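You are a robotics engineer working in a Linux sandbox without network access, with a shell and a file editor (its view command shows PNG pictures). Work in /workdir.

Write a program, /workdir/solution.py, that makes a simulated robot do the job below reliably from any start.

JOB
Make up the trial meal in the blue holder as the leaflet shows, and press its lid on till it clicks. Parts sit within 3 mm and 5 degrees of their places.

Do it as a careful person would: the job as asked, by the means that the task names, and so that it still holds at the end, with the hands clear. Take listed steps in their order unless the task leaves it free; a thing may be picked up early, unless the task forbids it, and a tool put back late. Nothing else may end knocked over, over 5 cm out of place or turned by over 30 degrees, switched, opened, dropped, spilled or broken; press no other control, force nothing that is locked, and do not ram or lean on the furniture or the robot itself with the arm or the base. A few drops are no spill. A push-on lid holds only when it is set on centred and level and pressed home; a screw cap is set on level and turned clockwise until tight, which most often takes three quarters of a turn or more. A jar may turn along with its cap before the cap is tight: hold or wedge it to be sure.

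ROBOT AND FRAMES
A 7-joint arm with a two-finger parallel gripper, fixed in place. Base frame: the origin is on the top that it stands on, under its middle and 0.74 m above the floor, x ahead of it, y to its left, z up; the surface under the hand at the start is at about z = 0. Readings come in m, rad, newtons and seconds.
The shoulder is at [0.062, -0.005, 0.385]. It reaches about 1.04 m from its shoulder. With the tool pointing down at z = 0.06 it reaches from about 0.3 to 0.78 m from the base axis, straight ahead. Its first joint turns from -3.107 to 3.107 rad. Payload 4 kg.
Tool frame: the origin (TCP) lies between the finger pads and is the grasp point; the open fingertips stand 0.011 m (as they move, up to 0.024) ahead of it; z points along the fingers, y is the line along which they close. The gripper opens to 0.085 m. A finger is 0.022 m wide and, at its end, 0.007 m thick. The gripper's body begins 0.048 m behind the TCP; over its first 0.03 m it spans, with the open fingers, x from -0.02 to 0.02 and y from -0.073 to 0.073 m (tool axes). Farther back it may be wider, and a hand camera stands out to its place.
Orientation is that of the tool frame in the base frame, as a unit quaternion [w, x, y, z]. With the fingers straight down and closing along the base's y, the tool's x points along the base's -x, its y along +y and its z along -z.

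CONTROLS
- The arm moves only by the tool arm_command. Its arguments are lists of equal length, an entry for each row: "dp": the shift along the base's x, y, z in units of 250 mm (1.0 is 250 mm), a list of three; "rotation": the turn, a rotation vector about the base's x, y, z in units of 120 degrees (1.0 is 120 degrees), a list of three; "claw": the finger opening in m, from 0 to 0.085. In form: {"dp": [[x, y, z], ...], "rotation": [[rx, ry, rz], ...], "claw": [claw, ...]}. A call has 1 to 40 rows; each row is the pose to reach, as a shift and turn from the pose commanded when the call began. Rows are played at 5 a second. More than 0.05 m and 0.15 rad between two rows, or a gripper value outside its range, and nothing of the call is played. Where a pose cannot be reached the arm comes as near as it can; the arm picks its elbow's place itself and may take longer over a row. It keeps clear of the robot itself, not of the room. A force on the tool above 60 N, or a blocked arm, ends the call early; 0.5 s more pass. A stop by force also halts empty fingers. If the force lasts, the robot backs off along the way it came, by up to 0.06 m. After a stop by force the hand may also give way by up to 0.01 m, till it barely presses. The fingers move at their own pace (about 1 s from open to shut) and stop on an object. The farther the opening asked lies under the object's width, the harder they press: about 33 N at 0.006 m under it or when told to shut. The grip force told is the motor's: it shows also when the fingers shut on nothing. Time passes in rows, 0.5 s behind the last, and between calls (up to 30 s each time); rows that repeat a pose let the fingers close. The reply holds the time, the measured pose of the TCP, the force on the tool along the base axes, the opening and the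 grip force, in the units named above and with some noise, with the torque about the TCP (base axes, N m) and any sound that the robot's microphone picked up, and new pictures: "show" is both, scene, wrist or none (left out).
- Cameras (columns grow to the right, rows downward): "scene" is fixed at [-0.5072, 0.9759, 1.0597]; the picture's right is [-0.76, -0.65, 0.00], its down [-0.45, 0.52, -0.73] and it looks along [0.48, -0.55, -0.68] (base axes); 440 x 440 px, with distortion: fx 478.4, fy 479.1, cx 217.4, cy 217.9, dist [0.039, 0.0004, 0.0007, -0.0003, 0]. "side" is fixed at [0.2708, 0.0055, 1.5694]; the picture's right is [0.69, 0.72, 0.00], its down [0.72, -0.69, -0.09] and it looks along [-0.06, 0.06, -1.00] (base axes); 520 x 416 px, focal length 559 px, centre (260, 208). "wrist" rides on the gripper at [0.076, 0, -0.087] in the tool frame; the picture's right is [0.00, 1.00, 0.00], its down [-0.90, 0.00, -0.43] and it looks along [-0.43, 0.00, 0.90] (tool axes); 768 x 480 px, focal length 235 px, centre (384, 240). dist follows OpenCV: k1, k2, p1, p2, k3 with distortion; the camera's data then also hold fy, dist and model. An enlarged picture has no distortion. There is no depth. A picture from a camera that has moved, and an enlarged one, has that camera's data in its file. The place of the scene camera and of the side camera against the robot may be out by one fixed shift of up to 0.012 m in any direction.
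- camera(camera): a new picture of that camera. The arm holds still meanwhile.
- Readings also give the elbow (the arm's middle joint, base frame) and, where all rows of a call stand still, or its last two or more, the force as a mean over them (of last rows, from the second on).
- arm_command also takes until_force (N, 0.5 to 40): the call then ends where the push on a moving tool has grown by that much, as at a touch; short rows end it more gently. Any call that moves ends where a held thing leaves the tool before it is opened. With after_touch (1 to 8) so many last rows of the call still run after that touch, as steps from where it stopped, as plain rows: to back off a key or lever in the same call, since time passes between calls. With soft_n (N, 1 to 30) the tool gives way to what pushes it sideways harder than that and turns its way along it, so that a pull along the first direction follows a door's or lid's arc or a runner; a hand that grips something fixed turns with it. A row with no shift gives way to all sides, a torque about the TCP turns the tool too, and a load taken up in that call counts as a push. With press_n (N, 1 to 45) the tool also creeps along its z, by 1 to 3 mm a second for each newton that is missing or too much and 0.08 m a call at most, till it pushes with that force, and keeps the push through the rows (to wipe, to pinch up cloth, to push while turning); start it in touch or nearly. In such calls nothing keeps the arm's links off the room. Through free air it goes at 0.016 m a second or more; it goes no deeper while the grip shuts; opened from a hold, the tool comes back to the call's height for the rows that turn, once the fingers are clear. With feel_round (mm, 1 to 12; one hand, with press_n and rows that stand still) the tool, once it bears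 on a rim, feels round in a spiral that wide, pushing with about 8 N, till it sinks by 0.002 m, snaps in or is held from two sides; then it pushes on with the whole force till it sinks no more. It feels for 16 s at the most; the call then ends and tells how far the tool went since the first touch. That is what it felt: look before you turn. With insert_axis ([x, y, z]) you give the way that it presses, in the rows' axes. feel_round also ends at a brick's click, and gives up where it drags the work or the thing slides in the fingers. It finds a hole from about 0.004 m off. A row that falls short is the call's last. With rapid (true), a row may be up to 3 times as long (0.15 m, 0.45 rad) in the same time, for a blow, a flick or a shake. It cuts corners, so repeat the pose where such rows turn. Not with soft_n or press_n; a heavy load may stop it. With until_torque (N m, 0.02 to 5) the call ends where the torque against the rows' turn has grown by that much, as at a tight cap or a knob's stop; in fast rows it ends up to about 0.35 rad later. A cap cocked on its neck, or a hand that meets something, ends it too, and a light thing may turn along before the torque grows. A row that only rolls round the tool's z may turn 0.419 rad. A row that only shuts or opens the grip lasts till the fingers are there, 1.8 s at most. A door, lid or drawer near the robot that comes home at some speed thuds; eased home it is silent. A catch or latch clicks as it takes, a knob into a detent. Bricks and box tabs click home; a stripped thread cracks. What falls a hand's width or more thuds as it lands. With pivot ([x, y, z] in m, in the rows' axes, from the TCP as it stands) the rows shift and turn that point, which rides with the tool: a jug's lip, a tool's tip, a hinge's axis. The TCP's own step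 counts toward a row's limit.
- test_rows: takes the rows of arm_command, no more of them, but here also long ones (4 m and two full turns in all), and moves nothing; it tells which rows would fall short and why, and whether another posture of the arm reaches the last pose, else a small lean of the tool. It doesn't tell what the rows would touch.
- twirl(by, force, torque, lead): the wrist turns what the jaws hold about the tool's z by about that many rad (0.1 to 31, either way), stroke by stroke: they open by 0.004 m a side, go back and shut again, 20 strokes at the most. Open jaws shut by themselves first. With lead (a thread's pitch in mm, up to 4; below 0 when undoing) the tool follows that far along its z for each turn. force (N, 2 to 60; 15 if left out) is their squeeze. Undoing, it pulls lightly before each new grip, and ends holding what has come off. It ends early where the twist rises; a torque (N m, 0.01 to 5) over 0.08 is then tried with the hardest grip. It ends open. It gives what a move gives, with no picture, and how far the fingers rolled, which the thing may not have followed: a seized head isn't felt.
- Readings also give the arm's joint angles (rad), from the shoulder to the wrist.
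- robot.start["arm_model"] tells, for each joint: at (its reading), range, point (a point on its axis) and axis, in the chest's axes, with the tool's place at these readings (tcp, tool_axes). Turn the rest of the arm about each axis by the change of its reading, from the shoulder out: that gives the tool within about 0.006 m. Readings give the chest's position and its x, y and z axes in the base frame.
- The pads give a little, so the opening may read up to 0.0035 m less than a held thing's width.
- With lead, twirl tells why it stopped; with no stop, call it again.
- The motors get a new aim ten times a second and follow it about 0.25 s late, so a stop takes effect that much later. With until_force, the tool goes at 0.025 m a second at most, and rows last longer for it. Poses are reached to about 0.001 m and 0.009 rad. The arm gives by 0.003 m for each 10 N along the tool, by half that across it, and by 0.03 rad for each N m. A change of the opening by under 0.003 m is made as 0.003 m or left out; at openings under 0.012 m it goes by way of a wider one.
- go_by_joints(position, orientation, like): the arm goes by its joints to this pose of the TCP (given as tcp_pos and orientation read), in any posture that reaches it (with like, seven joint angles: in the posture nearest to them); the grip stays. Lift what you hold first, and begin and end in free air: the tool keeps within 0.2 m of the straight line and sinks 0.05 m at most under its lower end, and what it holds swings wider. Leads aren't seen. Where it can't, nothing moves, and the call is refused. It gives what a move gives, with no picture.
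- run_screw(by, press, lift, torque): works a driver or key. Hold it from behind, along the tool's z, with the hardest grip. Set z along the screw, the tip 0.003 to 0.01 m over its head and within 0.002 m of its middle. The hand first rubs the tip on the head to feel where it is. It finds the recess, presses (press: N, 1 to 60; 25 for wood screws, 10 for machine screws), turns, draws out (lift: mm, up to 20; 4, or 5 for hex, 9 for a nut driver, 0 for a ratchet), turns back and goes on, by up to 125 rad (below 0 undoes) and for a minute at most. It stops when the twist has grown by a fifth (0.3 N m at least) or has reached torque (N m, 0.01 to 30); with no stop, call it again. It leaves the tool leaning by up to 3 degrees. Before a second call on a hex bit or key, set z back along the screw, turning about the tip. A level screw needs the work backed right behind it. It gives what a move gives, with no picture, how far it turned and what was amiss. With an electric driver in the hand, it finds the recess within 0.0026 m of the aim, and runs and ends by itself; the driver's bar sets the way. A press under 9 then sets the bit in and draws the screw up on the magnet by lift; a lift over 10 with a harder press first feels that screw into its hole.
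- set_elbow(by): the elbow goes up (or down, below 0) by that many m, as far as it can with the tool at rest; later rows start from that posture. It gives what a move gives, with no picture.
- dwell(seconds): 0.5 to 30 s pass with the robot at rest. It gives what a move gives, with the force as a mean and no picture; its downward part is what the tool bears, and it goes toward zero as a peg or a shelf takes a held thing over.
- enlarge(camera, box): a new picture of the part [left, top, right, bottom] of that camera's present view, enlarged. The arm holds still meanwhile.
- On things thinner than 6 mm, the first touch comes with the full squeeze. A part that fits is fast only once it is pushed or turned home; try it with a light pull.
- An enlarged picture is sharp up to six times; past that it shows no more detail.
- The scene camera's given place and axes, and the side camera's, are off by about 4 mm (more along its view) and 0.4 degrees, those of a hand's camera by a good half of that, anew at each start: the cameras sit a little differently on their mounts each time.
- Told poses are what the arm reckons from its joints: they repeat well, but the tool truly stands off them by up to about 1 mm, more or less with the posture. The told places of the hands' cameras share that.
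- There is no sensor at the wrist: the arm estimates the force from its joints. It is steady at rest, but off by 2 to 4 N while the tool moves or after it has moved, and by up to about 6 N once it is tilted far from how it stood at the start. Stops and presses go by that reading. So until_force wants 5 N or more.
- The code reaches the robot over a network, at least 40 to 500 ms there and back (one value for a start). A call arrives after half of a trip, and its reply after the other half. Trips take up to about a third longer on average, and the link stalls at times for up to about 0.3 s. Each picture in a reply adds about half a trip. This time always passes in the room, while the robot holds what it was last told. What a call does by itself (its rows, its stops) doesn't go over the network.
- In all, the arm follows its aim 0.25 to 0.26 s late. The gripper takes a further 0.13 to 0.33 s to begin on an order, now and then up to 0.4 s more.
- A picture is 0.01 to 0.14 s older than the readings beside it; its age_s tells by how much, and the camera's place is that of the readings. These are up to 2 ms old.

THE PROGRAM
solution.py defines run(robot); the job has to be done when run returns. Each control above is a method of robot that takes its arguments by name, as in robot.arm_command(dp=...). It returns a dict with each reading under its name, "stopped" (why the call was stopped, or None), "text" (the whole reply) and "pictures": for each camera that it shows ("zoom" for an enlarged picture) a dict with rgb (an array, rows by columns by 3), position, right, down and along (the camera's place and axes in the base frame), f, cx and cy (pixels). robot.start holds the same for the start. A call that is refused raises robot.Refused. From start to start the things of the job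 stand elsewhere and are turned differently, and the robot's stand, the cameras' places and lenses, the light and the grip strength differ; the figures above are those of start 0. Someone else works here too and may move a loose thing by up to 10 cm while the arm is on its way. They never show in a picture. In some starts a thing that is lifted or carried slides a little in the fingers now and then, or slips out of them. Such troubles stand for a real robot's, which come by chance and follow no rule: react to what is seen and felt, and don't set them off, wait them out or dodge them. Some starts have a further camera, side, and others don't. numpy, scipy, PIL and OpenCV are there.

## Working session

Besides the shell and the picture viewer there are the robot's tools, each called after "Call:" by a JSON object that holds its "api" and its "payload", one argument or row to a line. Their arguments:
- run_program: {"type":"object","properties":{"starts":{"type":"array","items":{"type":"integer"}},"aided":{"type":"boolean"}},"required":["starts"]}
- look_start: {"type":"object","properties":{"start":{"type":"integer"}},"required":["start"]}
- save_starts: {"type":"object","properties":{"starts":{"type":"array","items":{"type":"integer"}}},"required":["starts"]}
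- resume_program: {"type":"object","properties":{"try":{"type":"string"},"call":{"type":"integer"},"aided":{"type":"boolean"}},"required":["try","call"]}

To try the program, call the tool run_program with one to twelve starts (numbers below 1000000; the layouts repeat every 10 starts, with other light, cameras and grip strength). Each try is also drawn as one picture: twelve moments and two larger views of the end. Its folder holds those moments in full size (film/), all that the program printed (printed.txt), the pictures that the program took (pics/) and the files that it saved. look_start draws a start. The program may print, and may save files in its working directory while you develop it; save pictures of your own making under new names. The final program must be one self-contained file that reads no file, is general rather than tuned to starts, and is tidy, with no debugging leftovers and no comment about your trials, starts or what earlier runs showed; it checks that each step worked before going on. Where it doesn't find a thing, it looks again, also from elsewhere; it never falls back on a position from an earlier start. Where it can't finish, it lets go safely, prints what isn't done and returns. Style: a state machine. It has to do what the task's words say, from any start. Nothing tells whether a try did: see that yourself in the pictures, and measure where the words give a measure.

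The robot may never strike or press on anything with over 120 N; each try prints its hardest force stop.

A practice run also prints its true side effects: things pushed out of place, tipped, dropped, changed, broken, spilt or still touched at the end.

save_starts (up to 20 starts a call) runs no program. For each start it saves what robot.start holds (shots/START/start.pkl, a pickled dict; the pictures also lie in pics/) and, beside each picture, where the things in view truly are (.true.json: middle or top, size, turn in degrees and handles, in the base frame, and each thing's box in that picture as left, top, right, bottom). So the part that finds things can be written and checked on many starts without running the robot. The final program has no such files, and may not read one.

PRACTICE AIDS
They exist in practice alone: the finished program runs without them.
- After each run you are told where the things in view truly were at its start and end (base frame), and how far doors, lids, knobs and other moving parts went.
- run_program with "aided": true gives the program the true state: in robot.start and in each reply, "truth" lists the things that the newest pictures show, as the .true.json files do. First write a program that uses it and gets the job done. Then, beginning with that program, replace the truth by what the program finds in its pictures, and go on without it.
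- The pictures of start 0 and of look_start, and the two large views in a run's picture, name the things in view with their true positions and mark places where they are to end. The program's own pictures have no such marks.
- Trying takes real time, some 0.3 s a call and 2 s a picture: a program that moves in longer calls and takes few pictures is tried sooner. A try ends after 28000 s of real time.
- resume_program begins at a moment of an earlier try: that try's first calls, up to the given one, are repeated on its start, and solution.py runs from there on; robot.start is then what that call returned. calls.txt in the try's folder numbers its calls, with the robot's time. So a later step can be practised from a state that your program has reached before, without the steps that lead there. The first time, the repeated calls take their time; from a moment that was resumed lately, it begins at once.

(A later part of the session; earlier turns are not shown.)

```bash
cd /workdir; cat src/7_job.py | sed -n 1,420p
```

```text
# ------------------------------------------------------------------------------------ the job

CARRY_HEIGHT = 0.058    # of the underside of what is carried
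HOVER_HEIGHT = 0.07     # of the empty fingertips between things
TOLERANCE = 0.003
GOOD, FAIR, POOR = 0.0015, 0.0019, 0.0025   # errors of place, by the trouble that they are worth
SWEEP = ((60, -15), (25, -15), (-10, -15), (-45, -15), (-80, -15), (-120, -8),
         (-85, 3), (-35, 3), (15, 3), (50, 3), (80, -3))    # bearings and leans, in degrees
MOST_STEPS, MOST_TROUBLES, MOST_SEARCHES = 500, 30, 4
MOST_SHOVES, MOST_TRIES = 3, 14     # without effect, and in all for one slot


class Job:
    """A state machine: each state is a method that returns the next one, or None at the end."""

    def __init__(self, robot):
        self.robot, self.arm, self.camera = robot, Arm(robot), Camera(robot.start)
        self.scene = Scene()
        self.seated = self.closed = False
        self.piece = self.slot = None       # the chosen piece, and where it belongs
        self.spot = None        # where in the tray it is let go, or is shoved to
        self.load = None        # what the hand holds
        self.carried = self.origin = None   # the tray or the lid on its way, and where it lay
        self.way = []           # poses, with points in sight and views, over the way that it goes
        self.lost_at = None     # about where the hand last lost its load
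        self.missed = None      # where the tray or the lid last failed to show under the hand
        self.overview = None    # the latest view of the seated tray
        self.searches, self.tries = 0, Counter()

    # ---- moving and looking

    def way_to(self, goal):
        """Rows that lead to the goal, or None; a twisted arm is first put straight."""
        arm, solids = self.arm, self.scene.solids()
        _, _, swing, _, twist, wrist, _ = arm.reading["joint angles"]
        twisted = abs(twist) > 1.6 or wrist * abs(np.sin(twist)) < -0.1
        if twisted and apart(goal, arm.at) > 0.01:
            arm.play(arm.line(raised(arm.pose, max(0.005, 0.13 - arm.at[2]))))
            bearing, distance, z, roll = polar(arm.pose)[:4]
            upright = unpolar([bearing, max(distance, 0.26), max(z, 0.18), roll, 0, 0])
            free = reachable(upright) and clearance(upright, self.balls(), solids) > 0.02
            arm.straighten(upright if free else arm.pose)
        elif abs(swing) > 0.6 and arm.at[2] > 0.17:
            arm.straighten(arm.pose)
        return route(arm.pose, goal, self.balls(), solids)

    def balls(self):
        balls = hand_balls(max(self.arm.opening, self.arm.claw))
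        return balls if self.load is None else np.r_[balls, self.load.balls()]

    def move(self, goal, exact=False):
        rows = self.way_to(goal)
        if rows is None:
            raise Trouble("there is no free way for the hand")
        self.arm.follow(rows, exact)
        if self.load is not None and not self.arm.holds:
            raise Trouble("the hand has lost what it held")

    def descend(self, goal, short=0.0):
        """Go straight down to a pose, or at most so far short of it, feeling for what is there."""
        if self.arm.touch(goal) and self.arm.tcp[2] > goal[2] + short:
            self.scene.blocked.append(goal)
            raise Trouble("the fingers met something on their way down")

    def let_go(self, width):
        self.arm.grip(width)
        self.load = self.carried = None
        self.arm.rise(max(0.012, HOVER_HEIGHT + tip(width) - self.arm.at[2]))

    def enlarged(self, box):
        reply = self.robot.enlarge(camera="wrist", box=[int(edge) for edge in box])
        return View(reply["pictures"]["zoom"], self.camera)

    def picture(self, points):
        """An enlarged picture of the hand camera that holds these points."""
        pixels = camera_pixels(self.arm.pose, points)
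        return self.enlarged([*pixels.min(0).clip(0, CAMERA_SIZE - 24),
                              *pixels.max(0).clip(24, CAMERA_SIZE)])

    def look(self, points, eye):
        """Bring the camera as near to eye as it gets with the points in sight; take a picture."""
        poses = self.scene.viewpoints(points, eye, self.arm.pose, self.balls())
        for pose in itertools.islice(poses, 5):
            rows = self.way_to(pose)
            if rows is not None:
                self.arm.follow(rows)
                return self.picture(points)
        raise Trouble("there is no place to look from")

    def sweep(self):
        """Pictures of the whole table from high above it."""
        views = []
        for bearing, lean in np.radians(SWEEP):
            eye = put((0.45, 0, 0.62), [SHOULDER[0], 0, 0, bearing])
            self.move(poses_with(CAMERA_AT, eye, [bearing], [lean])[0])
            views.append(self.enlarged([172, 0, 596, FINGER_ROW]))
        return views

    def loose_on(self, plan, close):
        """The pieces that show on a plan, but for those in the seated tray."""
        return [piece for piece in recognise(find_pieces(plan, close), self.scene.loose)
                if not (self.seated and self.scene.in_holder(piece))]

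    def refresh(self, views, centre, half):
        """Bring the list of loose food up to date round a place; returns what shows there."""
        scene = self.scene
        plan = Plan(views, np.r_[centre[:2], 0.024, 0], (half + 0.035,) * 2, 0.0015)
        seen = [piece for piece in self.loose_on(plan, close=True)
                if apart(piece.foot, centre) < half]
        others = [piece for piece in scene.loose if apart(piece.foot, centre) > half - 0.01
                  and all(apart(piece.foot, other.foot) > 0.02 for other in seen)]
        scene.loose = seen + others
        return seen

    def slide(self):
        """How far the piece in the fingers seems to have slid along the pads."""
        arm, food = self.arm, self.piece.food
        middle = arm.at + arm.axes @ self.load.foot + UP * food.height / 2
        view = self.picture(around(middle, food.radius + 0.016))

        def shape(values):
            return view.tcp + self.load.slid(*values).points() @ view.tool_axes.T

        def between_pads(points):
            return np.abs((points - view.tcp) @ view.tool_axes[:, 1]) < 0.75 * food.radius

        values, fit = fit_body([view], shape, [0.0], stages_for(food.signal),
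                               prior=lambda values: values / 0.002, usable=between_pads)
        return values[0] * (fit > 0.4)

    # ---- states: getting to know the table

    def begin(self):
        """Find the holder and the leaflet behind it."""
        scene = self.scene
        self.arm.rise(0.42 - self.arm.at[2])
        views = self.sweep()
        self.camera.white = white_of(views)
        plan = Plan(views, np.array([0.25, 0, 0.018, 0]), (0.55, 0.7), 0.003)
        holder = find_slab(plan, plan.map("blue") > 0.06, HOLDER)
        if holder is None:
            raise Trouble("the holder is not in sight")
        holder[3] += np.pi * (local(SHOULDER, holder)[1] > 0)
        scene.leaflet = find_leaflet(views, holder)
        if scene.leaflet is None:
            raise Trouble("the leaflet is not in sight")
        close = self.calibrate(holder)
        self.take_stock(views, close=False)
        self.refresh(close, scene.holder[:3], 0.1)
        return self.decide

    def calibrate(self, holder):
        """Find the holder exactly, and with it how the camera sits on the hand."""
        bearing, distance = polar(holder)[:2]
        views = []
        for roll in (1.5, -1.5, 0.0):
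            self.move(unpolar([bearing, max(distance, 0.24), 0.2, roll, 0, 0]))
            views.append(self.picture(put(HOLDER * [1.15, 1.2, 1], holder)))
        self.arm.grip(0.0)
        fingers = self.enlarged([320, 220, 448, 300])
        self.arm.grip(OPEN)
        holder, fit = fit_holder(views, fingers, holder)
        if fit < 0.5:
            self.camera.error = np.zeros(6)
            raise Trouble("the holder does not show clearly")
        self.scene.holder = holder
        return views

    def take_stock(self, views, close):
        """Map the table from the views; returns the state to go on with."""
        scene = self.scene
        scene.table, plan = (Plan(views, raised(scene.holder, z), WORK_AREA, 0.0025, scene.blinds())
                             for z in (0.005, 0.024))
        scene.mats, scene.lid = find_mats(scene.table), find_lid(scene.table)
        scene.loose = self.loose_on(plan, close)
        if not self.seated:
            scene.tray = find_slab(plan, plan.map("dark") > 0.72, TRAY)
        return self.inspect if self.seated else self.decide

    def survey(self):
        """Look over the whole table again."""
        return self.take_stock(self.sweep(), close=False)

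    def search(self):
        """Look over the table from close by, patch by patch."""
        views = []
        for column, u in enumerate(np.linspace(-0.54, 0.54, 7)):
            for v in np.array([-0.36, -0.18, 0, 0.18, 0.36])[::1 - column % 2 * 2]:
                centre = put((u, v, 0.012), self.scene.holder)
                with suppress(Trouble):
                    if apart(centre, SHOULDER) > 0.12:
                        views.append(self.look(around(centre, 0.11), centre + UP * 0.28))
        return self.take_stock(views, close=True) if views else self.survey

    def seek(self, name):
        """The state that looks for a missing thing, by turns from afar and from close by."""
        self.searches += 1
        print(f"looking for the {name}")
        if self.searches > MOST_SEARCHES:
            return self.finish
        return self.survey if self.searches % 2 else self.search

    def decide(self):
        """Choose the next step, in the leaflet's order."""
        scene = self.scene
        self.piece = self.slot = None
        if not self.seated:
            self.piece = next(filter(scene.in_holder, scene.loose), None)
            return self.fetch_food if self.piece else self.fetch_tray
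        unknown = [piece for piece in scene.inside if not piece.sure]
        if unknown:
            self.piece = max(unknown, key=scene.out_of_place)
            return self.examine
        for food in RECIPE:
            filling = sorted(enumerate(scene.filling(food)), key=lambda item: item[1][1] is None)
            for number, (self.slot, self.piece) in filling:
                step = self.put_right(number) if self.piece else self.choose_piece(food)
                if step:
                    self.tries[food, number] += 1
                    return step
        self.piece = self.slot = None
        return self.fetch_lid

    def choose_piece(self, food):
        """Pieces that are awkward to reach go first, while the tray leaves the hand most room."""
        stock = [piece for piece in self.scene.loose if piece.may_be(food)]
        if not self.scene.has_room(Piece(food, self.slot), self.slot, 0.005):
            return self.finish
        if not stock:
            return self.seek(food.name)

        def merit(piece):
            plain = (piece.food is food) + 100 * min(piece.score, DOUBTFUL)
            return plain + abs(apart(piece.foot, SHOULDER) - 0.45) - piece.attempts

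        self.piece = max(stock, key=merit)
        self.piece.food = food
        return self.fetch_food

    def put_right(self, number):
        """The state that mends the place of the chosen piece in the tray, if one is called for."""
        piece, tries = self.piece, self.tries[self.piece.food, number]
        error = apart(piece.foot, self.slot)
        if error < (GOOD if tries <= MOST_SHOVES else FAIR) or tries > MOST_TRIES:
            return None
        further = 0.0006 * min(piece.attempts, MOST_SHOVES)     # for one that has not followed
        aim = self.slot + (self.slot - piece.foot) * further / error
        shove, stuck = self.scene.shove(piece, aim), piece.attempts > MOST_SHOVES
        step = self.take_out() if error > POOR and (stuck or not shove) else None
        if shove and not step:
            self.spot, step = aim, self.nudge
        return step

    def take_out(self):
        """The state that takes the chosen piece from the tray, or makes room for that; or None."""
        scene, piece, now = self.scene, self.piece, self.arm.pose
        just_failed = piece.attempts > MOST_SHOVES and piece.attempts % 2 == 0
        if not just_failed and scene.grasp(piece, now, ALL_LEANS):
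            return self.fetch_food
        self.spot = scene.staging(piece, now)
        if self.spot is not None:
            return self.nudge
        piece.attempts += MOST_SHOVES
        return self.fetch_food if scene.grasp(piece, now, ALL_LEANS) else None

    # ---- states: the tray

    def still_there(self, flat, place):
        """Whether the tray or the lid, just under the hand, shows at its place."""
        def past_fingers(points):
            return camera_pixels(self.arm.pose, points)[..., 1] < FINGER_ROW

        return rim_shows(self.picture(put(flat.body * 1.15, place)), flat, place, past_fingers)

    def watch_way(self, origin):
        """Take pictures of the way from there to the holder, by which to find what falls on it."""
        ends = np.array([origin[:3], self.scene.holder[:3]])
        points, self.way = np.concatenate([around(end, 0.14) for end in ends]), []
        for eye in ends.mean(0) + rings((0.11, 0.38), count=3):
            with suppress(Trouble):
                view = self.look(points, eye)
                self.way.append((self.arm.pose, points, view))

    def take_flat(self, flat, place, goals):
        """Take the tray or the lid, and note what the hand holds."""
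        arm, fallen = self.arm, self.carried is not None
        grasp = self.scene.grasp_flat(flat, place, goals)
        if grasp is None:
            raise Trouble(f"there is no room for the fingers at the {flat.name}")
        arm.grip(flat.width + 0.024)
        above = np.r_[put(UP * (HOVER_HEIGHT - 0.012), np.r_[grasp[:3], place[3:]]), grasp[3:]]
        self.move(above, exact=True)
        found_again = fallen or self.missed is not None and apart(self.missed, place) < TOLERANCE
        if not found_again and not self.still_there(flat, place):
            self.missed = place
            raise Trouble(f"the {flat.name} does not show where it was")
        self.descend(grasp, 0.006 * fallen)
        if abs(arm.grip(0.0) - flat.width) > 0.003:
            raise Trouble(f"the fingers did not shut on the {flat.name}")
        self.load, self.searches = Load.taken(flat.body, place, arm.measured), 0
        self.carried, self.origin = flat, self.origin if fallen else place

    def retrieve(self):
        """Find the tray or the lid that has slipped, and take it up to put it back where it lay."""
        flat, pairs = self.carried, []
        self.searches += 1
        for pose, points, before in self.way if self.searches < MOST_SEARCHES else ():
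            self.move(pose)
            pairs.append((before, self.picture(points)))
        place, fit = find_fallen(pairs, flat, self.lost_at) if pairs else (None, 0)
        if fit < 0.3:
            self.carried, self.searches = None, 0
            return self.survey
        self.take_flat(flat, place, [self.origin])
        self.arm.rise(0.06)
        return self.put_aside

    def lower_flat(self, goal):
        """Lower the tray or the lid onto its goal; returns by how much the hand stopped short."""
        arm, home = self.arm, self.load.pose_for(goal)
        self.move(raised(home, 0.042))
        arm.follow(arm.line(raised(home, 0.026)), exact=True)
        arm.touch(raised(home, -0.005))
        return arm.tcp[2] - home[2]

    def fetch_tray(self):
        scene = self.scene
        if scene.tray is None:
            return self.seek("tray")
        self.watch_way(scene.tray)
        view = self.look(put(TRAY * [1.2, 1.3, 1], scene.tray), scene.tray[:3] + UP * 0.27)
        tray, fit = fit_flat([view], FLAT_TRAY, scene.tray, (0.015, 0.006, 0.002))
        if fit < 0.7:
            return self.seek("tray")
        scene.tray = tray_way_round([view], tray)
        self.take_flat(FLAT_TRAY, scene.tray, [raised(scene.holder, HOLDER_FLOOR)])
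        scene.tray = None
        self.arm.rise(0.05)
        return self.seat_tray

    def seat_tray(self):
        goal = raised(self.scene.holder, HOLDER_FLOOR)
        for _ in range(3):
            if self.lower_flat(goal) < 0.0105:
                self.let_go(0.02)
                self.scene.tray, self.seated = goal, True
                return self.inspect
            self.arm.rise(0.03)
        raise Trouble("the tray does not go into the holder")

    def inspect(self):
        """Look at the tray in the holder and at what lies in it."""
        scene = self.scene
        view = self.look(put(TRAY * [1.25, 1.4, 1], scene.tray), scene.tray[:3] + UP * 0.27)
        tray, fit = fit_flat([view], FLAT_TRAY, scene.tray, (0.005, 0.002))
        if fit < 0.5 or apart(tray, scene.holder) > 0.004:
            self.tries["tray"] += 1
            self.seated = bool(scene.inside) and self.tries["tray"] < MOST_SEARCHES
            if scene.inside and not self.seated:
                return self.finish
            raise Trouble("the tray does not sit in the holder")
        before, scene.inside = scene.inside, recognise(find_contents([view], tray), scene.inside)
        for piece in scene.inside:
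            piece.foot[2] = tray[2] + TRAY_FLOOR
            piece.foot = fit_piece([view], piece, [(piece.food.on_black, 0.005),
                                                   ("colour", 0.0025)]).foot
            old = min(before, key=lambda other: apart(other.foot, piece.foot), default=piece)
            piece.sure &= apart(old.foot, piece.foot) < 0.006
            piece.attempts = old.attempts * (apart(old.foot, piece.foot) < 0.012)
        scene.tray, self.overview = tray, view
        return self.decide

    def examine(self):
        """Find from all sides what an unexpected piece in the tray is, and how it lies."""
        scene, piece, views = self.scene, self.piece, [self.overview]
        for offset in rings((0.06, 0.19), count=4):
            with suppress(Trouble):
                views.append(self.look(around(piece.foot + UP * 0.025, piece.food.radius + 0.03),
                                       put(offset, np.r_[piece.foot, scene.tray[3]])))
        sight = views[0].eye - piece.middle
        feet = piece.foot + np.outer([0.002, 0.016, 0.03], sight / sight[2])
        found = identify(views, piece, feet, piece.foot[2:], stages_for(piece.food.on_black))
        piece.food, piece.foot, piece.tilt = found.food, found.foot, found.tilt
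        piece.sure = scene.lies_flat(piece)
        if found.score < 0.25:      # a glint on the tray, not a piece
            scene.inside.remove(piece)
        if piece.sure or piece not in scene.inside:
            return self.decide
        self.tries["strays"] += 1
        return self.tries["strays"] < 2 * MOST_TRIES and self.take_out() or self.finish

    # ---- states: the food

    def plan_grasp(self):
        """Choose where in the tray the piece is let go, if it can go there, and how to take it."""
        scene, piece, now = self.scene, self.piece, self.arm.pose
        if self.slot is not None and not np.any(piece.tilt):
            self.spot = scene.landing(piece, self.slot)
            grasp = scene.grasp(piece, now, LEANS, self.spot)
            if grasp:
                return grasp
        self.spot, grasp = None, scene.grasp(piece, now, ALL_LEANS)
        if not grasp:
            raise Trouble(f"there is no room for the fingers at a {piece.food.name}")
        return grasp

    def measure(self, views):
        """Find from two views what the chosen piece on the table is, and just how it lies."""
        piece = self.piece
        if not shows(views[-1], piece):
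            raise Trouble(f"a {piece.food.name} is not where it was")
        levels = [HOLDER_FLOOR] if self.scene.in_holder(piece) else [0, MAT_TOP]
        found = identify(views, piece, [piece.foot], levels, stages_for(piece.food.signal))
        if found.score < 0.45:
            raise Trouble(f"a {piece.food.name} does not show clearly")
        piece.food, piece.foot, piece.tilt, piece.sure = found.food, found.foot, found.tilt, True

    def fetch_food(self):
        """Take the chosen piece; one on the table is first looked at from two places."""
        arm, scene, piece, food = self.arm, self.scene, self.piece, self.piece.food
```

```bash
cd /workdir; cat src/7_job.py | sed -n 420,630p
```

```text
        arm, scene, piece, food = self.arm, self.scene, self.piece, self.piece.food
        on_table = piece in scene.loose
        if on_table:
            first = self.look(around(piece.middle, 0.045), piece.foot + UP * 0.2)
            seen = [near for near in self.refresh([first], piece.foot, 0.06) if near.may_be(food)]
            if not seen:
                missed = piece.score > DOUBTFUL and self.seated
                return self.seek(food.name) if missed else self.decide
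            piece = self.piece = min(seen, key=lambda other: apart(other.foot, piece.foot))
            piece.food, piece.foot[2] = food, MAT_TOP / 2
            piece.foot = fit_piece([first], piece, stages_for(food.signal)).foot
        grasp, width, arm.claw = self.plan_grasp()
        for _ in range(3):
            hover = raised(grasp, max(0.04, HOVER_HEIGHT + tip(arm.claw) - grasp[2]))
            self.move(hover)
            if not on_table:
                break
            self.measure([first, self.picture(around(piece.middle, food.radius + 0.014))])
            if piece.food is not food:
                return self.decide
            grasp, width, arm.claw = self.plan_grasp()
            if np.abs(wrap(grasp[3:] - hover[3:])).max() < 0.3:
                break
        self.move(raised(grasp, food.height + 0.005 if on_table else 0.035), exact=True)
        self.descend(grasp, 0.005 * (not on_table and piece.attempts > MOST_SHOVES))
        arm.pinch(food, width)
        if not arm.holds:
            raise Trouble(f"the fingers did not shut on a {food.name}")
        for pieces in (scene.loose, scene.inside):
            pieces[:] = [other for other in pieces if other is not piece]
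        self.load = Load.taken(piece.body - piece.foot, np.r_[piece.foot, 0], arm.measured)
        self.load.foot[1], self.searches = 0, 0     # the fingers have centred it
        arm.rise(max(0.02, CARRY_HEIGHT - piece.body[:, 2].min()))
        if self.spot is not None:
            return self.place_food
        self.load = self.load.leaning(righting(piece, grasp)[0])
        return self.put_aside

    def carry_food(self, spot):
        """Bring the piece over a spot; returns the pose at which to let it go, and its cost."""
        release, cost = self.scene.release(self.piece, self.load, spot)
        if not np.isfinite(cost):
            raise Trouble("there is no room to let go")
        foot = release[:3] + hand_axes(release) @ self.load.foot
        self.move(raised(release, max(0.012, CARRY_HEIGHT - foot[2])), exact=True)
        return release

    def place_food(self):
        """Put the piece into the tray; one that has slid in the fingers is first taken anew."""
        arm, scene, food = self.arm, self.scene, self.piece.food
        release = self.carry_food(self.spot)
        slide = self.slide()
        if abs(slide) > 0.0022:
            return self.put_aside
        self.load = self.load.slid(slide / 2)
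        release[:3] -= hand_axes(release)[:, 0] * slide / 2
        arm.touch(release)
        self.let_go(2 * food.radius + LET_GO)
        scene.inside.append(Piece(food, self.spot, sure=True))
        return self.inspect

    def put_aside(self):
        """Set down on the table whatever the hand holds."""
        arm, scene, piece = self.arm, self.scene, self.piece
        if piece is None:
            home = self.load.pose_for(self.origin)
            self.move(raised(home, 0.05))
            arm.touch(raised(home, -0.005))
            self.let_go(0.045)
            return self.survey
        spot = scene.free_spot(piece.food.radius)
        arm.touch(self.carry_food(spot))
        self.let_go(2 * piece.food.radius + 0.012)
        scene.loose.append(Piece(piece.food, spot, sure=True))
        return self.inspect if self.seated else self.decide

    def nudge(self):
        """Shift the chosen piece to its spot without lifting it."""
        arm = self.arm
        first, last, away, width = self.scene.shove(self.piece, self.spot)
        arm.grip(width)
        self.move(raised(first, HOVER_HEIGHT + tip(width) - first[2]))
        arm.follow(arm.line(raised(first, 0.028)), exact=True)
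        self.descend(raised(first, 0.004))
        arm.play(raised(first, [0.002, 0.001, 0, 0]))
        arm.touch(last, 8.0, 0.0015)
        self.piece.attempts += 1
        moved = replace(self.piece, foot=self.spot)
        if self.slot is not None and apart(self.spot, self.slot) < TOLERANCE:
            moved.attempts = 0
        self.scene.inside.append(moved)     # the next look tells which of the two it is
        arm.play(raised(away, [0, 0, 0.001, 0.003, 0.008]))
        self.let_go(width)
        return self.inspect

    # ---- states: the lid

    def fetch_lid(self):
        scene = self.scene
        if scene.lid is None:
            return self.seek("lid")
        self.watch_way(scene.lid)
        points = put(LID_RIM * [1.2, 1.3, 1], scene.lid)
        views = [self.look(points, put((u, 0, 0.27), scene.lid)) for u in (0.06, -0.06)]
        lid, fit = fit_flat(views, FLAT_LID, scene.lid, (0.012, 0.006))
        if fit < 0.5:
            return self.seek("lid")
        scene.lid = lid
        goals = [raised(scene.tray, LID_SEAT) + [0, 0, 0, yaw] for yaw in (0, np.pi)]
        self.take_flat(FLAT_LID, lid, goals)
        scene.lid = None
        self.arm.rise(0.06)
        return self.press_lid

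    def press_lid(self):
        """Press the lid till it clicks; one that stays up on the rim is set on anew."""
        arm, scene = self.arm, self.scene
        goals = [raised(scene.tray, LID_SEAT) + [0, 0, 0, yaw] for yaw in (0, np.pi)]
        goal = min(goals, key=lambda goal: strain(self.load.pose_for(goal))
                   + 9 * ~reachable(self.load.pose_for(goal)))
        arm.clicked = down = False
        for force in (20, 25, 30):
            if not down and self.lower_flat(goal) > 0.018:
                raise Trouble("something is in the way of the lid")
            arm.touch(raised(arm.pose, -0.015), force, 0.002)
            if not arm.clicked:     # it bears on the rim: feel round for where it sinks
                arm.play([arm.pose] * 10, press_n=force, feel_round=4, insert_axis=[0, 0, -1])
                arm.take_measured()
            down = arm.tcp[2] - self.load.pose_for(goal)[2] < 0.003
            if arm.clicked:
                break
            if not down:
                arm.rise(0.03)
        if not (arm.clicked or down):
            raise Trouble("the lid does not go on")
        self.let_go(0.045)
        scene.lid = goal
        return self.check_lid

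    def check_lid(self):
        """See that the lid, with the hand off it, sits squarely on the tray."""
        scene = self.scene
        view = self.look(put(LID_RIM * [1.2, 1.3, 1], scene.lid), scene.lid[:3] + UP * 0.25)
        lid, fit = fit_flat([view], FLAT_LID, scene.lid, (0.006, 0.004))
        self.closed = self.arm.clicked and fit > 0.4 and apart(lid, scene.tray) < TOLERANCE
        return self.finish

    # ---- states: trouble, and the end

    def recover(self):
        """Get the hand clear and empty, and look at the table anew."""
        arm = self.arm
        if self.load is not None and arm.holds:
            arm.play(arm.line(raised(arm.pose, 0.02)))
            return self.put_aside
        if self.piece:
            self.piece.attempts += 1
        if self.load is not None:
            self.lost_at = np.r_[arm.at[:2], HOLDER_TOP, arm.pose[3] + self.load.yaw]
        if self.load is not None or arm.holds:
            arm.grip(min(arm.opening + 0.009, OPEN))
        self.load = None
        arm.play(arm.line(raised(arm.pose, max(0.01, 0.12 - arm.at[2]))))
        if self.scene.holder is None:
            return self.begin
        return self.retrieve if self.carried else self.survey

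    def finish(self):
        """Let go of anything held, and tell what is not done."""
        arm = self.arm
        if self.load is not None and arm.holds:
            with suppress(Trouble):
                arm.touch(raised(arm.pose, 0.015 - arm.at[2]))
            arm.grip(min(arm.opening + 0.01, OPEN))
        arm.play(arm.line(raised(arm.pose, max(0.0, 0.16 - arm.at[2]))))
        self.report()

    def report(self):
        undone = [] if self.seated else ["the tray is not in the holder with the meal in it"]
        for food in RECIPE if self.seated else ():
            for slot, piece in self.scene.filling(food):
                if piece is None:
                    undone.append(f"a {food.name} is missing")
                elif apart(piece.foot, slot) > TOLERANCE:
                    undone.append(f"a {food.name} lies {1000 * apart(piece.foot, slot):.1f} mm off")
        if not self.closed:
            undone.append("the lid is not pressed home")
        print(f"Not done: {'; '.join(undone)}." if undone else "The meal is made up and closed.")


def run(robot):
    job = Job(robot)
    state, troubles, steps = job.begin, 0, 0
    while state is not None:
        steps += 1
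        if troubles >= MOST_TROUBLES or steps > MOST_STEPS:
            state = job.finish
        try:
            state = state()
        except (Trouble, robot.Refused) as trouble:
            print(f"{state.__name__}: {trouble}")
            if state == job.finish:
                return job.report()
            state, troubles = job.recover, troubles + 1
```

```bash
cd /workdir; cat src/3_vision.py; sed -n 1,200p src/4_find.py
```

```text
# ------------------------------------------------------------------------------------- vision

CAMERA_AT = np.array([0.0757, 0.0, -0.087])
CAMERA_AXES = np.array([[0, 1, 0], [-0.9027, 0, -0.4302], [-0.4302, 0, 0.9027]])
CAMERA_FOCAL, CAMERA_SIZE = 235.2, np.array([768, 480])
FINGERTIPS = np.array([0.0096, 0.0, 0.0237])    # front edge of the shut fingers, in tool axes
FINGER_ROW = 265    # the fingers show only below this row of the hand camera's picture


class Camera:
    """What is known of the hand camera: its error of mounting and its colour cast."""

    def __init__(self, start):
        told = np.array(start["pictures"]["wrist"]["position"])
        self.shift = told - start["tcp_pos"] - rotation_of(start) @ CAMERA_AT
        self.error = np.zeros(6)
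        self.white = np.ones(3, np.float32)


class View:
    """A picture of the hand camera, with the means to go between it and the room."""

    def __init__(self, picture, camera):
        self.camera, self.rgb = camera, np.asarray(picture["rgb"], np.uint8)
        self.focal, self.centre = picture["f"], np.array([picture["cx"], picture["cy"]])
        self.told_axes = Rotation.from_matrix(
            [picture["right"], picture["down"], picture["along"]]).as_matrix()
        self.told_eye = np.array(picture["position"]) - camera.shift
        self.tool_axes = self.told_axes.T @ CAMERA_AXES
        self.tcp = self.told_eye - self.tool_axes @ CAMERA_AT

    @property
    def eye(self):
        return self.told_eye + self.camera.error[:3] @ self.told_axes

    @property
    def axes(self):
        return Rotation.from_rotvec(self.camera.error[3:]).as_matrix() @ self.told_axes

    def pixels(self, points):
        ahead = (points - self.eye) @ self.axes.T
        return self.centre + self.focal * ahead[..., :2] / ahead[..., 2:].clip(1e-3)

    @lru_cache(maxsize=8)
    def signal(self, name):
        """A picture in which one kind of surface is high, whatever the light."""
        white = self.camera.white
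        balanced = np.minimum(self.rgb / white, 250 / white.max())
        r, g, b = cv2.split(cv2.GaussianBlur(balanced, (0, 0), 0.8))
        total, most = r + g + b + 30, np.maximum(np.maximum(r, g), b)
        return {
            "red": lambda: ((r - np.maximum(g, b)) - (g - b).clip(0) / 4).clip(0) / total,
            "green": lambda: (g - np.maximum(r, b)).clip(0) / total.clip(250),
            "blue": lambda: np.minimum(b - g, 2 * (g - r)).clip(0) / total,
            "cream": lambda: 3 * ((np.minimum(r, g) - b) / total).clip(-0.01, 0.03),
            "tint": lambda: (3 * most + 30) / total - 1,
            "light": lambda: np.log(np.minimum(np.minimum(r, g), b) + 20),
            "line": lambda: np.log(total),
            "grain": lambda: grain_of(np.log(total + 30)),
            "colour": lambda: np.log(cv2.merge([r, g, b]) + 20),
            "dark": lambda: 1 - (most + 2 * (b - r - 8).clip(0)).clip(45, 255) / 255,
        }[name]()

    def read(self, name, pixels):
        """A signal at these pixels; NaN outside the picture."""
        at = (pixels - 0.5).clip(-9, 9999).astype(np.float32).reshape(-1, pixels.shape[-2], 2)
        values = cv2.remap(self.signal(name), at, None, cv2.INTER_LINEAR,
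                           borderMode=cv2.BORDER_CONSTANT, borderValue=(np.nan,) * 3)
        return values.reshape(pixels.shape[:-1] + values.shape[2:])

    def sample(self, name, points):
        return self.read(name, self.pixels(points))


class Outline:
    """The edge points found in a view near the silhouette of a convex body."""

    def __init__(self, view, body, signal, reach, usable=None):
        self.view = view
        self.scale = view.focal / ((body.mean(0) - view.eye) @ view.axes[2])
        seen = view.pixels(body)
        hull = cv2.convexHull(seen.astype(np.float32), returnPoints=False)[:, 0]
        lengths = np.linalg.norm(seen[np.roll(hull, -1)] - seen[hull], axis=1)
        stations = (np.arange(120) + 0.5) / 120 * lengths.sum()
        side = np.searchsorted(lengths.cumsum(), stations)
        share = 1 - (lengths.cumsum()[side] - stations) / lengths[side]
        self.first, self.second = hull[side], np.roll(hull, -1)[side]
        points = body[self.first] + share[:, None] * (body[self.second] - body[self.first])
        along, outward = self.directions(seen)

        steps = np.linspace(-reach, reach, 49) * self.scale
        band = np.linspace(-0.5, 0.5, 5) * min(lengths.sum() / 120, 0.005 * self.scale)
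        comb = (view.pixels(points)[:, None, None] + band[:, None, None] * along[:, None, None]
                + steps[:, None] * outward[:, None, None])
        profile = np.atleast_3d(view.read(signal, comb).mean(1))
        keep = np.isfinite(profile).all((1, 2)) & (True if usable is None else usable(points))
        millimetre = 0.001 * self.scale / (steps[1] - steps[0])
        fall = -ndimage.gaussian_filter1d(np.nan_to_num(profile), max(1.0, 0.4 * millimetre),
                                          axis=1, order=1, mode="nearest")
        fall = (np.abs(fall) if signal == "colour" else fall).sum(2)
        if signal == "line":    # clear plastic shows as a band that may be light or dark
            fall = ndimage.gaussian_filter1d(np.sqrt(np.abs(fall)), 2 * millimetre, mode="constant")
        rows, peak = np.arange(len(fall)), fall.argmax(1).clip(1, len(steps) - 2)
        before, at, after = (fall[rows, peak + k] for k in (-1, 0, 1))
        fine = (0.5 * (before - after) / np.minimum(before - 2 * at + after, -1e-9)).clip(-1, 1)
        found = comb[rows, 2, peak] + (fine * (steps[1] - steps[0]))[:, None] * outward
        self.sought = keep.sum()
        keep &= at > 0.2 * np.median(at[keep] if keep.any() else at).clip(1e-5)
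        self.found, self.first, self.second = found[keep], self.first[keep], self.second[keep]

    def directions(self, seen):
        along = seen[self.second] - seen[self.first]
        along /= np.linalg.norm(along, axis=1, keepdims=True) + 1e-9
        return along, np.stack([along[:, 1], -along[:, 0]], 1)

    def misfit(self, body):
        """How far outside the body's silhouette each edge point lies."""
        seen = self.view.pixels(body)
        return ((self.found - seen[self.first]) * self.directions(seen)[1]).sum(1) / self.scale


def fit_body(views, shape, guess, stages, rough=0.0005, prior=None, usable=None):
    """Fit the parameters of shape(parameters) to its silhouettes in the views.

    Each stage seeks the edges anew, in a signal and within a reach.  prior(parameters) may give
    further misfits, in standard deviations.  Returns the parameters and the share of the
    silhouettes that lies on edges.
    """
    values = np.array(guess, float)

    def misfits(trial):
        body = shape(trial)
        return np.concatenate([outline.misfit(body) / rough for outline in outlines]
                              + [prior(trial) if prior else [], (trial - guess) / 0.02])

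    for signal, reach in stages:
        outlines = [Outline(view, shape(values), signal, reach, usable) for view in views]
        count = sum(len(outline.found) for outline in outlines)
        if count < 15:
            return values, 0.0
        for tolerance in np.geomspace(max(1.0, reach / rough), 1.0, 6):
            now = misfits(values)
            slopes = np.array([misfits(values + step) - now
                               for step in np.eye(len(values)) * 1e-5]).T / 1e-5
            weights = np.ones(len(now))
            weights[:count] = 1 / (1 + (now[:count] / (2 * tolerance)) ** 2)
            values = values - np.linalg.lstsq(slopes * weights[:, None], now * weights)[0]
    body = shape(values)
    return values, np.mean([(np.abs(outline.misfit(body)) < 2.5 * rough).sum()
                            / max(outline.sought, 15) for outline in outlines])


class Plan:
    """Views laid on one level grid, as a map of a part of the table."""

    def __init__(self, views, place, half, cell, blinds=()):
        u, v = (np.arange(-h, h + cell / 2, cell) for h in half)
        self.points = put(np.stack(np.broadcast_arrays(u, v[:, None], 0.0), -1), place)
        self.views, self.place, self.half, self.cell = views, place, np.array(half), cell
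        self.pixels = []
        for view in views:
            pixels = view.pixels(self.points).astype(np.float32)
            for blind in blinds:
                shadow = self.cells(view.eye + (blind - view.eye) * (
                    (view.eye[2] - place[2]) / (view.eye[2] - blind[:, 2:]).clip(0.02)))
                mask = np.zeros(pixels.shape[:2], np.uint8)
                cv2.fillConvexPoly(mask, cv2.convexHull(shadow.astype(np.int32)), 1)
                pixels[mask > 0] = -9
            self.pixels.append(pixels)

    def cells(self, points):
        return (local(points, self.place)[..., :2] + self.half) / self.cell

    def layers(self, name):
        return np.array([view.read(name, pixels) for view, pixels in zip(self.views, self.pixels)])

    def map(self, name):
        return median(self.layers(name))

    def rectangle(self, mask):
        """Middle, sides and turn in degrees of the least rectangle round the cells of a mask."""
        return cv2.minAreaRect(self.points[mask][:, :2].astype(np.float32))

    def spots(self, layer, radius):
        """How much a disc at each cell stands over nearly all of its surroundings."""
        size = radius / self.cell
        smooth = ndimage.uniform_filter(np.nan_to_num(layer), max(1, round(size / 3)))
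        smooth[np.isnan(layer)] = np.nan

        def round_about(distance, count):
            shifts = rings((distance, 0), count=count)
            return np.sort([cv2.warpAffine(smooth, np.array([[1, 0, x], [0, 1, y]]),
                                           smooth.shape[::-1], flags=cv2.INTER_NEAREST,
                                           borderValue=np.nan) for x, y, _ in shifts], axis=0)

        inside, outside = round_about(0.6 * size, 8), round_about(1.55 * size, 12)
        return inside[1:].mean(0) * 0.5 + inside[1] * 0.5 - outside[8]


def grain_of(picture):
    """High where a picture is covered with thin dark lines, as rice is from close by."""
    lines = cv2.morphologyEx(picture, cv2.MORPH_BLACKHAT, np.ones((5, 5)))
    lines = cv2.GaussianBlur(lines.clip(0, 0.06), (0, 0), 2).clip(0.006, 0.022)
    for operation, size in ((cv2.MORPH_CLOSE, 15), (cv2.MORPH_OPEN, 21)):
        lines = cv2.morphologyEx(lines, operation,
                                 cv2.getStructuringElement(cv2.MORPH_ELLIPSE, (size, size)))
    return 8 * (lines - 0.006)


def median(layers):
    """Median over the first axis that passes over NaN, and is NaN where all are."""
    ordered, count = np.sort(layers, axis=0), np.isfinite(layers).sum(0, keepdims=True)
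    middle = [np.take_along_axis(ordered, k.clip(0), 0)[0] for k in ((count - 1) // 2, count // 2)]
    return (middle[0] + middle[1]) / 2


def rotation_of(reading):
    return Rotation.from_quat(np.roll(reading["orientation"], -1)).as_matrix()


# ------------------------------------------------------------------------------ finding things

def white_of(views):
    """The camera's colour cast, from the nearly grey surfaces in the views."""
    rgb = np.concatenate([view.rgb[::6, ::6].reshape(-1, 3) for view in views])
    rgb = rgb[(rgb.min(1) > 50) & (rgb.max(1) < 235) & (rgb.min(1) > 0.7 * rgb.max(1))]
    return np.median(rgb / rgb.mean(1, keepdims=True), axis=0).astype(np.float32)


def find_slab(plan, mask, body):
    """Place of the patch of the mask that is most like the body seen from above, or None."""
    mask = cv2.morphologyEx(mask.astype(np.uint8), cv2.MORPH_OPEN, np.ones((3, 3)))
    count, labels, stats, _ = cv2.connectedComponentsWithStats(mask)
    size, best = 2 * body[:, :2].max(0), (0.07, None)
    for label in range(1, count):
        if stats[label, cv2.CC_STAT_AREA] * plan.cell ** 2 > 0.4 * size.prod():
            (x, y), (a, b), degrees = plan.rectangle(labels == label)
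            miss = np.abs([max(a, b), min(a, b)] - size).sum()
            if miss < best[0]:
                best = (miss, np.array([x, y, 0, np.radians(degrees + 90 * (b > a))]))
    return best[1]


def fit_flat(views, flat, place, reaches):
    """Refine x, y and yaw of a level thing; returns its place and how well it fits."""
    def place_at(values):
        return np.array([values[0], values[1], place[2], values[2] * 10])

    values, fit = fit_body(views, lambda trial: put(flat.body, place_at(trial)),
                           [place[0], place[1], place[3] / 10],
                           [(flat.signal, reach) for reach in reaches], flat.rough)
    return place_at(values), fit


def rim_shows(view, flat, place, usable):
    """Whether an edge runs along each side of a flat thing's rim, as far as it is in sight."""
    for a, b in sides_of(flat.body[-4:]):
        across = np.outer(np.linspace(-0.008, 0.008, 33), np.cross(b - a, UP) / apart(a, b))
        points = put(np.linspace(a, b, 44)[2:-2, None] + across, place)
        profiles = np.where(usable(points), view.sample("line", points), np.nan)
        profiles = profiles.reshape(8, 5, -1).mean(1)
        fine = profiles - ndimage.gaussian_filter1d(profiles, 3, mode="nearest")
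        contrasts = np.ptp(fine[:, 6:-6], axis=1)
        if (contrasts < 0.025).sum() > 0.6 * np.isfinite(contrasts).sum():
            return False
    return True


def fresh_edges(before, after, flat, near):
    """Where a view shows edges that an earlier one from the same pose did not."""
    def edges(view):
        return np.hypot(*np.gradient(cv2.GaussianBlur(view.signal(flat.signal), (0, 0), 1)))

    level = put(corners((0.1, 0.1, 0.0)), near)
    shift = cv2.getPerspectiveTransform(*np.float32([before.pixels(level), after.pixels(level)]))
    old = cv2.warpPerspective(edges(before), shift, after.rgb.shape[1::-1], borderValue=1)
    fresh = edges(after) - 1.3 * cv2.dilate(old, np.ones((3, 3)))
    return np.tanh(fresh.clip(0) / flat.steep)


def find_fallen(pairs, flat, near):
    """Place of a tray or lid that has fallen near a place, however it lies, and how well it fits.

    The pairs are views from before and after its fall.  A swarm of places closes in on the one
    at which its edges lie on fresh edges, which are blurred less and less meanwhile.
    """
    chance, fresh = np.random.default_rng(0), [fresh_edges(*pair, flat, near) for pair in pairs]
    foot = flat.body[:4] * [1, 1, 0]
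    marks = np.concatenate([np.linspace(a, b, int(apart(a, b) / 0.008)) for a, b in flat.lines])
    places = np.r_[near, 0, 0] + chance.uniform(-1, 1, (6000, 6)) * (0.16, 0.16, 0.025, 1, 0.3, 0.3)
    for blur in np.geomspace(0.012, 0.0007, 40):
        axes = np.swapaxes(turn(*places[:, 3:].T), 1, 2)
        places[:, 2] = np.maximum(places[:, 2], -(foot @ axes)[..., 2].min(1))
        points = marks @ axes + places[:, None, :3]
        fits = np.mean([cv2.remap(cv2.GaussianBlur(edges, (0, 0), blur * view.focal / view.eye[2]),
                                  np.float32(view.pixels(points) - 0.5), None, cv2.INTER_LINEAR)
                        for edges, (_, view) in zip(fresh, pairs)], axis=(0, 2))
        best = places[np.argsort(-fits)[:300]]
        steps = chance.normal(0, blur, (9, *best.shape)) * (1, 1, 0.5, 10, 7, 10)
        places = np.r_[best, *(best + steps * chance.random((9, len(best), 1)))]
    return places[0], fits.max()


def find_fingertips(view):
    """The pixel at which the slit between the shut fingers meets their front edge."""
    picture = cv2.GaussianBlur(np.log(view.rgb + 20.0), (0, 0), 1.5)
    x, y = view.pixels(view.tcp + view.tool_axes @ FINGERTIPS).astype(int)
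    pad = int(0.04 * view.focal)
    slit = np.median(picture[y + 2 * pad:y + 3 * pad, x - 2 * pad:x + 2 * pad].sum(2), axis=0)
    x += ndimage.gaussian_filter1d(slit, pad / 8, order=2, mode="nearest").argmax() - 2 * pad
    steps = np.abs(np.diff(picture[y - 2 * pad:y + 2 * pad, x - pad:x + pad], axis=0)).sum(2)
    return np.array([x + 0.5, y + np.percentile(steps, 25, axis=1).argmax() - 2 * pad + 1])


def fit_holder(views, fingers, place):
    """The holder's place and how well it fits; sets the camera's error of mounting with it."""
    camera, seen = fingers.camera, find_fingertips(fingers)

    def shape(values):
        camera.error = values[3:] * [1, 1, 1, 2, 2, 2]
        return put(HOLDER, [values[0], values[1], 0, values[2] * 10])

    def prior(values):
        tips = fingers.pixels(fingers.tcp + fingers.tool_axes @ FINGERTIPS)
        return np.r_[values[3:] / 0.0025, 3 * (tips - seen)]

    values, fit = fit_body(views, shape, np.r_[place[:2], place[3] / 10, np.zeros(6)],
                           [("blue", reach) for reach in (0.018, 0.008, 0.003, 0.002)], prior=prior)
    return np.array([values[0], values[1], 0, values[2] * 10]), fit


def leaflet_face(place, margin=0.0):
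    """Corners of the leaflet's board, whose place is the middle of its lower edge."""
    slope = np.array([0, np.sin(LEAFLET_LEAN), np.cos(LEAFLET_LEAN)])
    side = np.array([LEAFLET_WIDTH / 2 + margin, 0, 0])
    return put([i * side + k * slope for i in (-1, 1)
                for k in (-margin, LEAFLET_LENGTH + margin)], place)


def find_leaflet(views, holder):
    """Place of the leaning board behind the holder, from its print seen in stereo, or None."""
    plan = Plan(views, np.r_[put((0, 0.33, 0.13), holder), holder[3]], (0.45, 0.3), 0.0012)
    sift, marks = cv2.SIFT_create(), []
    for view, layer in zip(views, plan.layers("line")):
        grey = np.nan_to_num(np.exp(layer) / 3.2).astype(np.uint8)
        keys, looks = sift.detectAndCompute(grey, None)
        if len(keys) > 1:
            columns, rows = np.round([key.pt for key in keys]).astype(int).T
            marks.append((view.eye, plan.points[rows, columns] - view.eye, looks))
    cloud = [np.empty((0, 3))]
    for (eye_a, rays_a, looks_a), (eye_b, rays_b, looks_b) in itertools.combinations(marks, 2):
        pairs = [(m.queryIdx, m.trainIdx) for m, n in cv2.BFMatcher().knnMatch(looks_a, looks_b, 2)
                 if m.distance < 0.85 * n.distance]
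        if pairs:
            a, b = rays_a[np.array(pairs)[:, 0]], rays_b[np.array(pairs)[:, 1]]
            normal = np.cross(a, b)
            square = (normal ** 2).sum(1) + 1e-12
            met = eye_a + a * ((np.cross(eye_b - eye_a, b) * normal).sum(1) / square)[:, None]
            gap = np.abs(normal @ (eye_b - eye_a)) / np.sqrt(square)
            cloud.append(met[(gap < 0.004) & (met[:, 2] > 0.02) & (met[:, 2] < 0.28)])
    cloud, support, place = np.concatenate(cloud), 11, None
    for yaw in holder[3] + np.radians(np.arange(-45, 46)):
        u, v, z = (cloud @ turn(yaw)).T
        v = v - z * np.tan(LEAFLET_LEAN)
        counts = np.diff(np.searchsorted(np.sort(v), v[:, None] + [-0.005, 0.005]))[:, 0]
        if counts.max(initial=0) > support:
            on_board = np.abs(v - v[counts.argmax()]) < 0.005
            support = on_board.sum()
            middle = np.percentile(u[on_board], [6, 94]).mean()
            place = np.r_[turn(yaw) @ [middle, np.median(v[on_board]), 0], yaw]
    if place is None:
        return None
    # The board's side edges lie where its white falls off to the table on both sides.
    offsets = np.arange(-0.12, 0.12, 0.002)
    heights = np.linspace(0.01, 0.12, 12)[:, None] * [0, np.tan(LEAFLET_LEAN), 1]

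    def strip(u):
        points = put(heights + (offsets + u)[:, None, None] * [1, 0, 0], place)
        return np.array([view.sample("light", points) for view in views])

    steps = [median(np.moveaxis(strip(side * (LEAFLET_WIDTH / 2 - 0.004))
                                - strip(side * (LEAFLET_WIDTH / 2 + 0.004)), 1, -1
                                ).reshape(-1, len(offsets))) for side in (-1, 1)]
    match = ndimage.gaussian_filter1d(np.nan_to_num(steps).clip(-0.2, 0.2).sum(0), 1)
    return np.r_[put((offsets[match.argmax()], 0, 0), place), place[3]]


def tray_way_round(views, place):
    """The tray's place with its yaw turned so that the dividers lie where they show."""
    def edges(yaw):
        total = 0.0
        for (u0, u1), (v0, v1) in DIVIDERS[1:]:
            lengthwise = u1 - u0 > v1 - v0
            along = np.linspace(-0.035, 0.035, 30)[:, None, None] * [lengthwise, not lengthwise, 0]
            across = np.linspace(-0.004, 0.004, 17)[:, None] * [not lengthwise, lengthwise, 0]
            points = put(along + across + [(u0 + u1) / 2, (v0 + v1) / 2, DIVIDER_TOP - 0.001],
                         np.r_[place[:3], yaw])
            for view in views:
                total += np.nansum(np.abs(median(np.diff(view.sample("line", points)))))
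        return total

    return np.r_[place[:3], max(place[3], wrap(place[3] + np.pi), key=edges)]


def plain_table(plan):
    return (plan.map("tint") < 0.15) & (plan.map("dark") < 0.8)


def find_lid(plan):
    """Place of the faint rectangle of the lid's rim on the plain parts of a plan, or None."""
    layers, plain = plan.layers("line"), plain_table(plan)
    half, best = (LID[:, :2].max(0) - 0.001) / plan.cell, (0.0, None)
    slopes = [np.gradient(layers, axis=axis) for axis in (2, 1)]
    tensor = np.dstack([np.nan_to_num(median(a * b / (slopes[0] ** 2 + slopes[1] ** 2 + 2e-4)))
                        for a, b in itertools.combinations_with_replacement(slopes, 2)])
    tensor = cv2.GaussianBlur(tensor, (0, 0), 0.002 / plan.cell)
    side = int(np.hypot(*plain.shape))
    stack = np.float32(np.dstack([tensor[..., 0] - tensor[..., 2], 2 * tensor[..., 1], plain]))
    for yaw in np.radians(np.arange(0, 180, 2.0)):
        back = np.c_[turn(yaw)[:2, :2], plan.half / plan.cell - turn(yaw)[:2, :2].sum(1) * side / 2]
```

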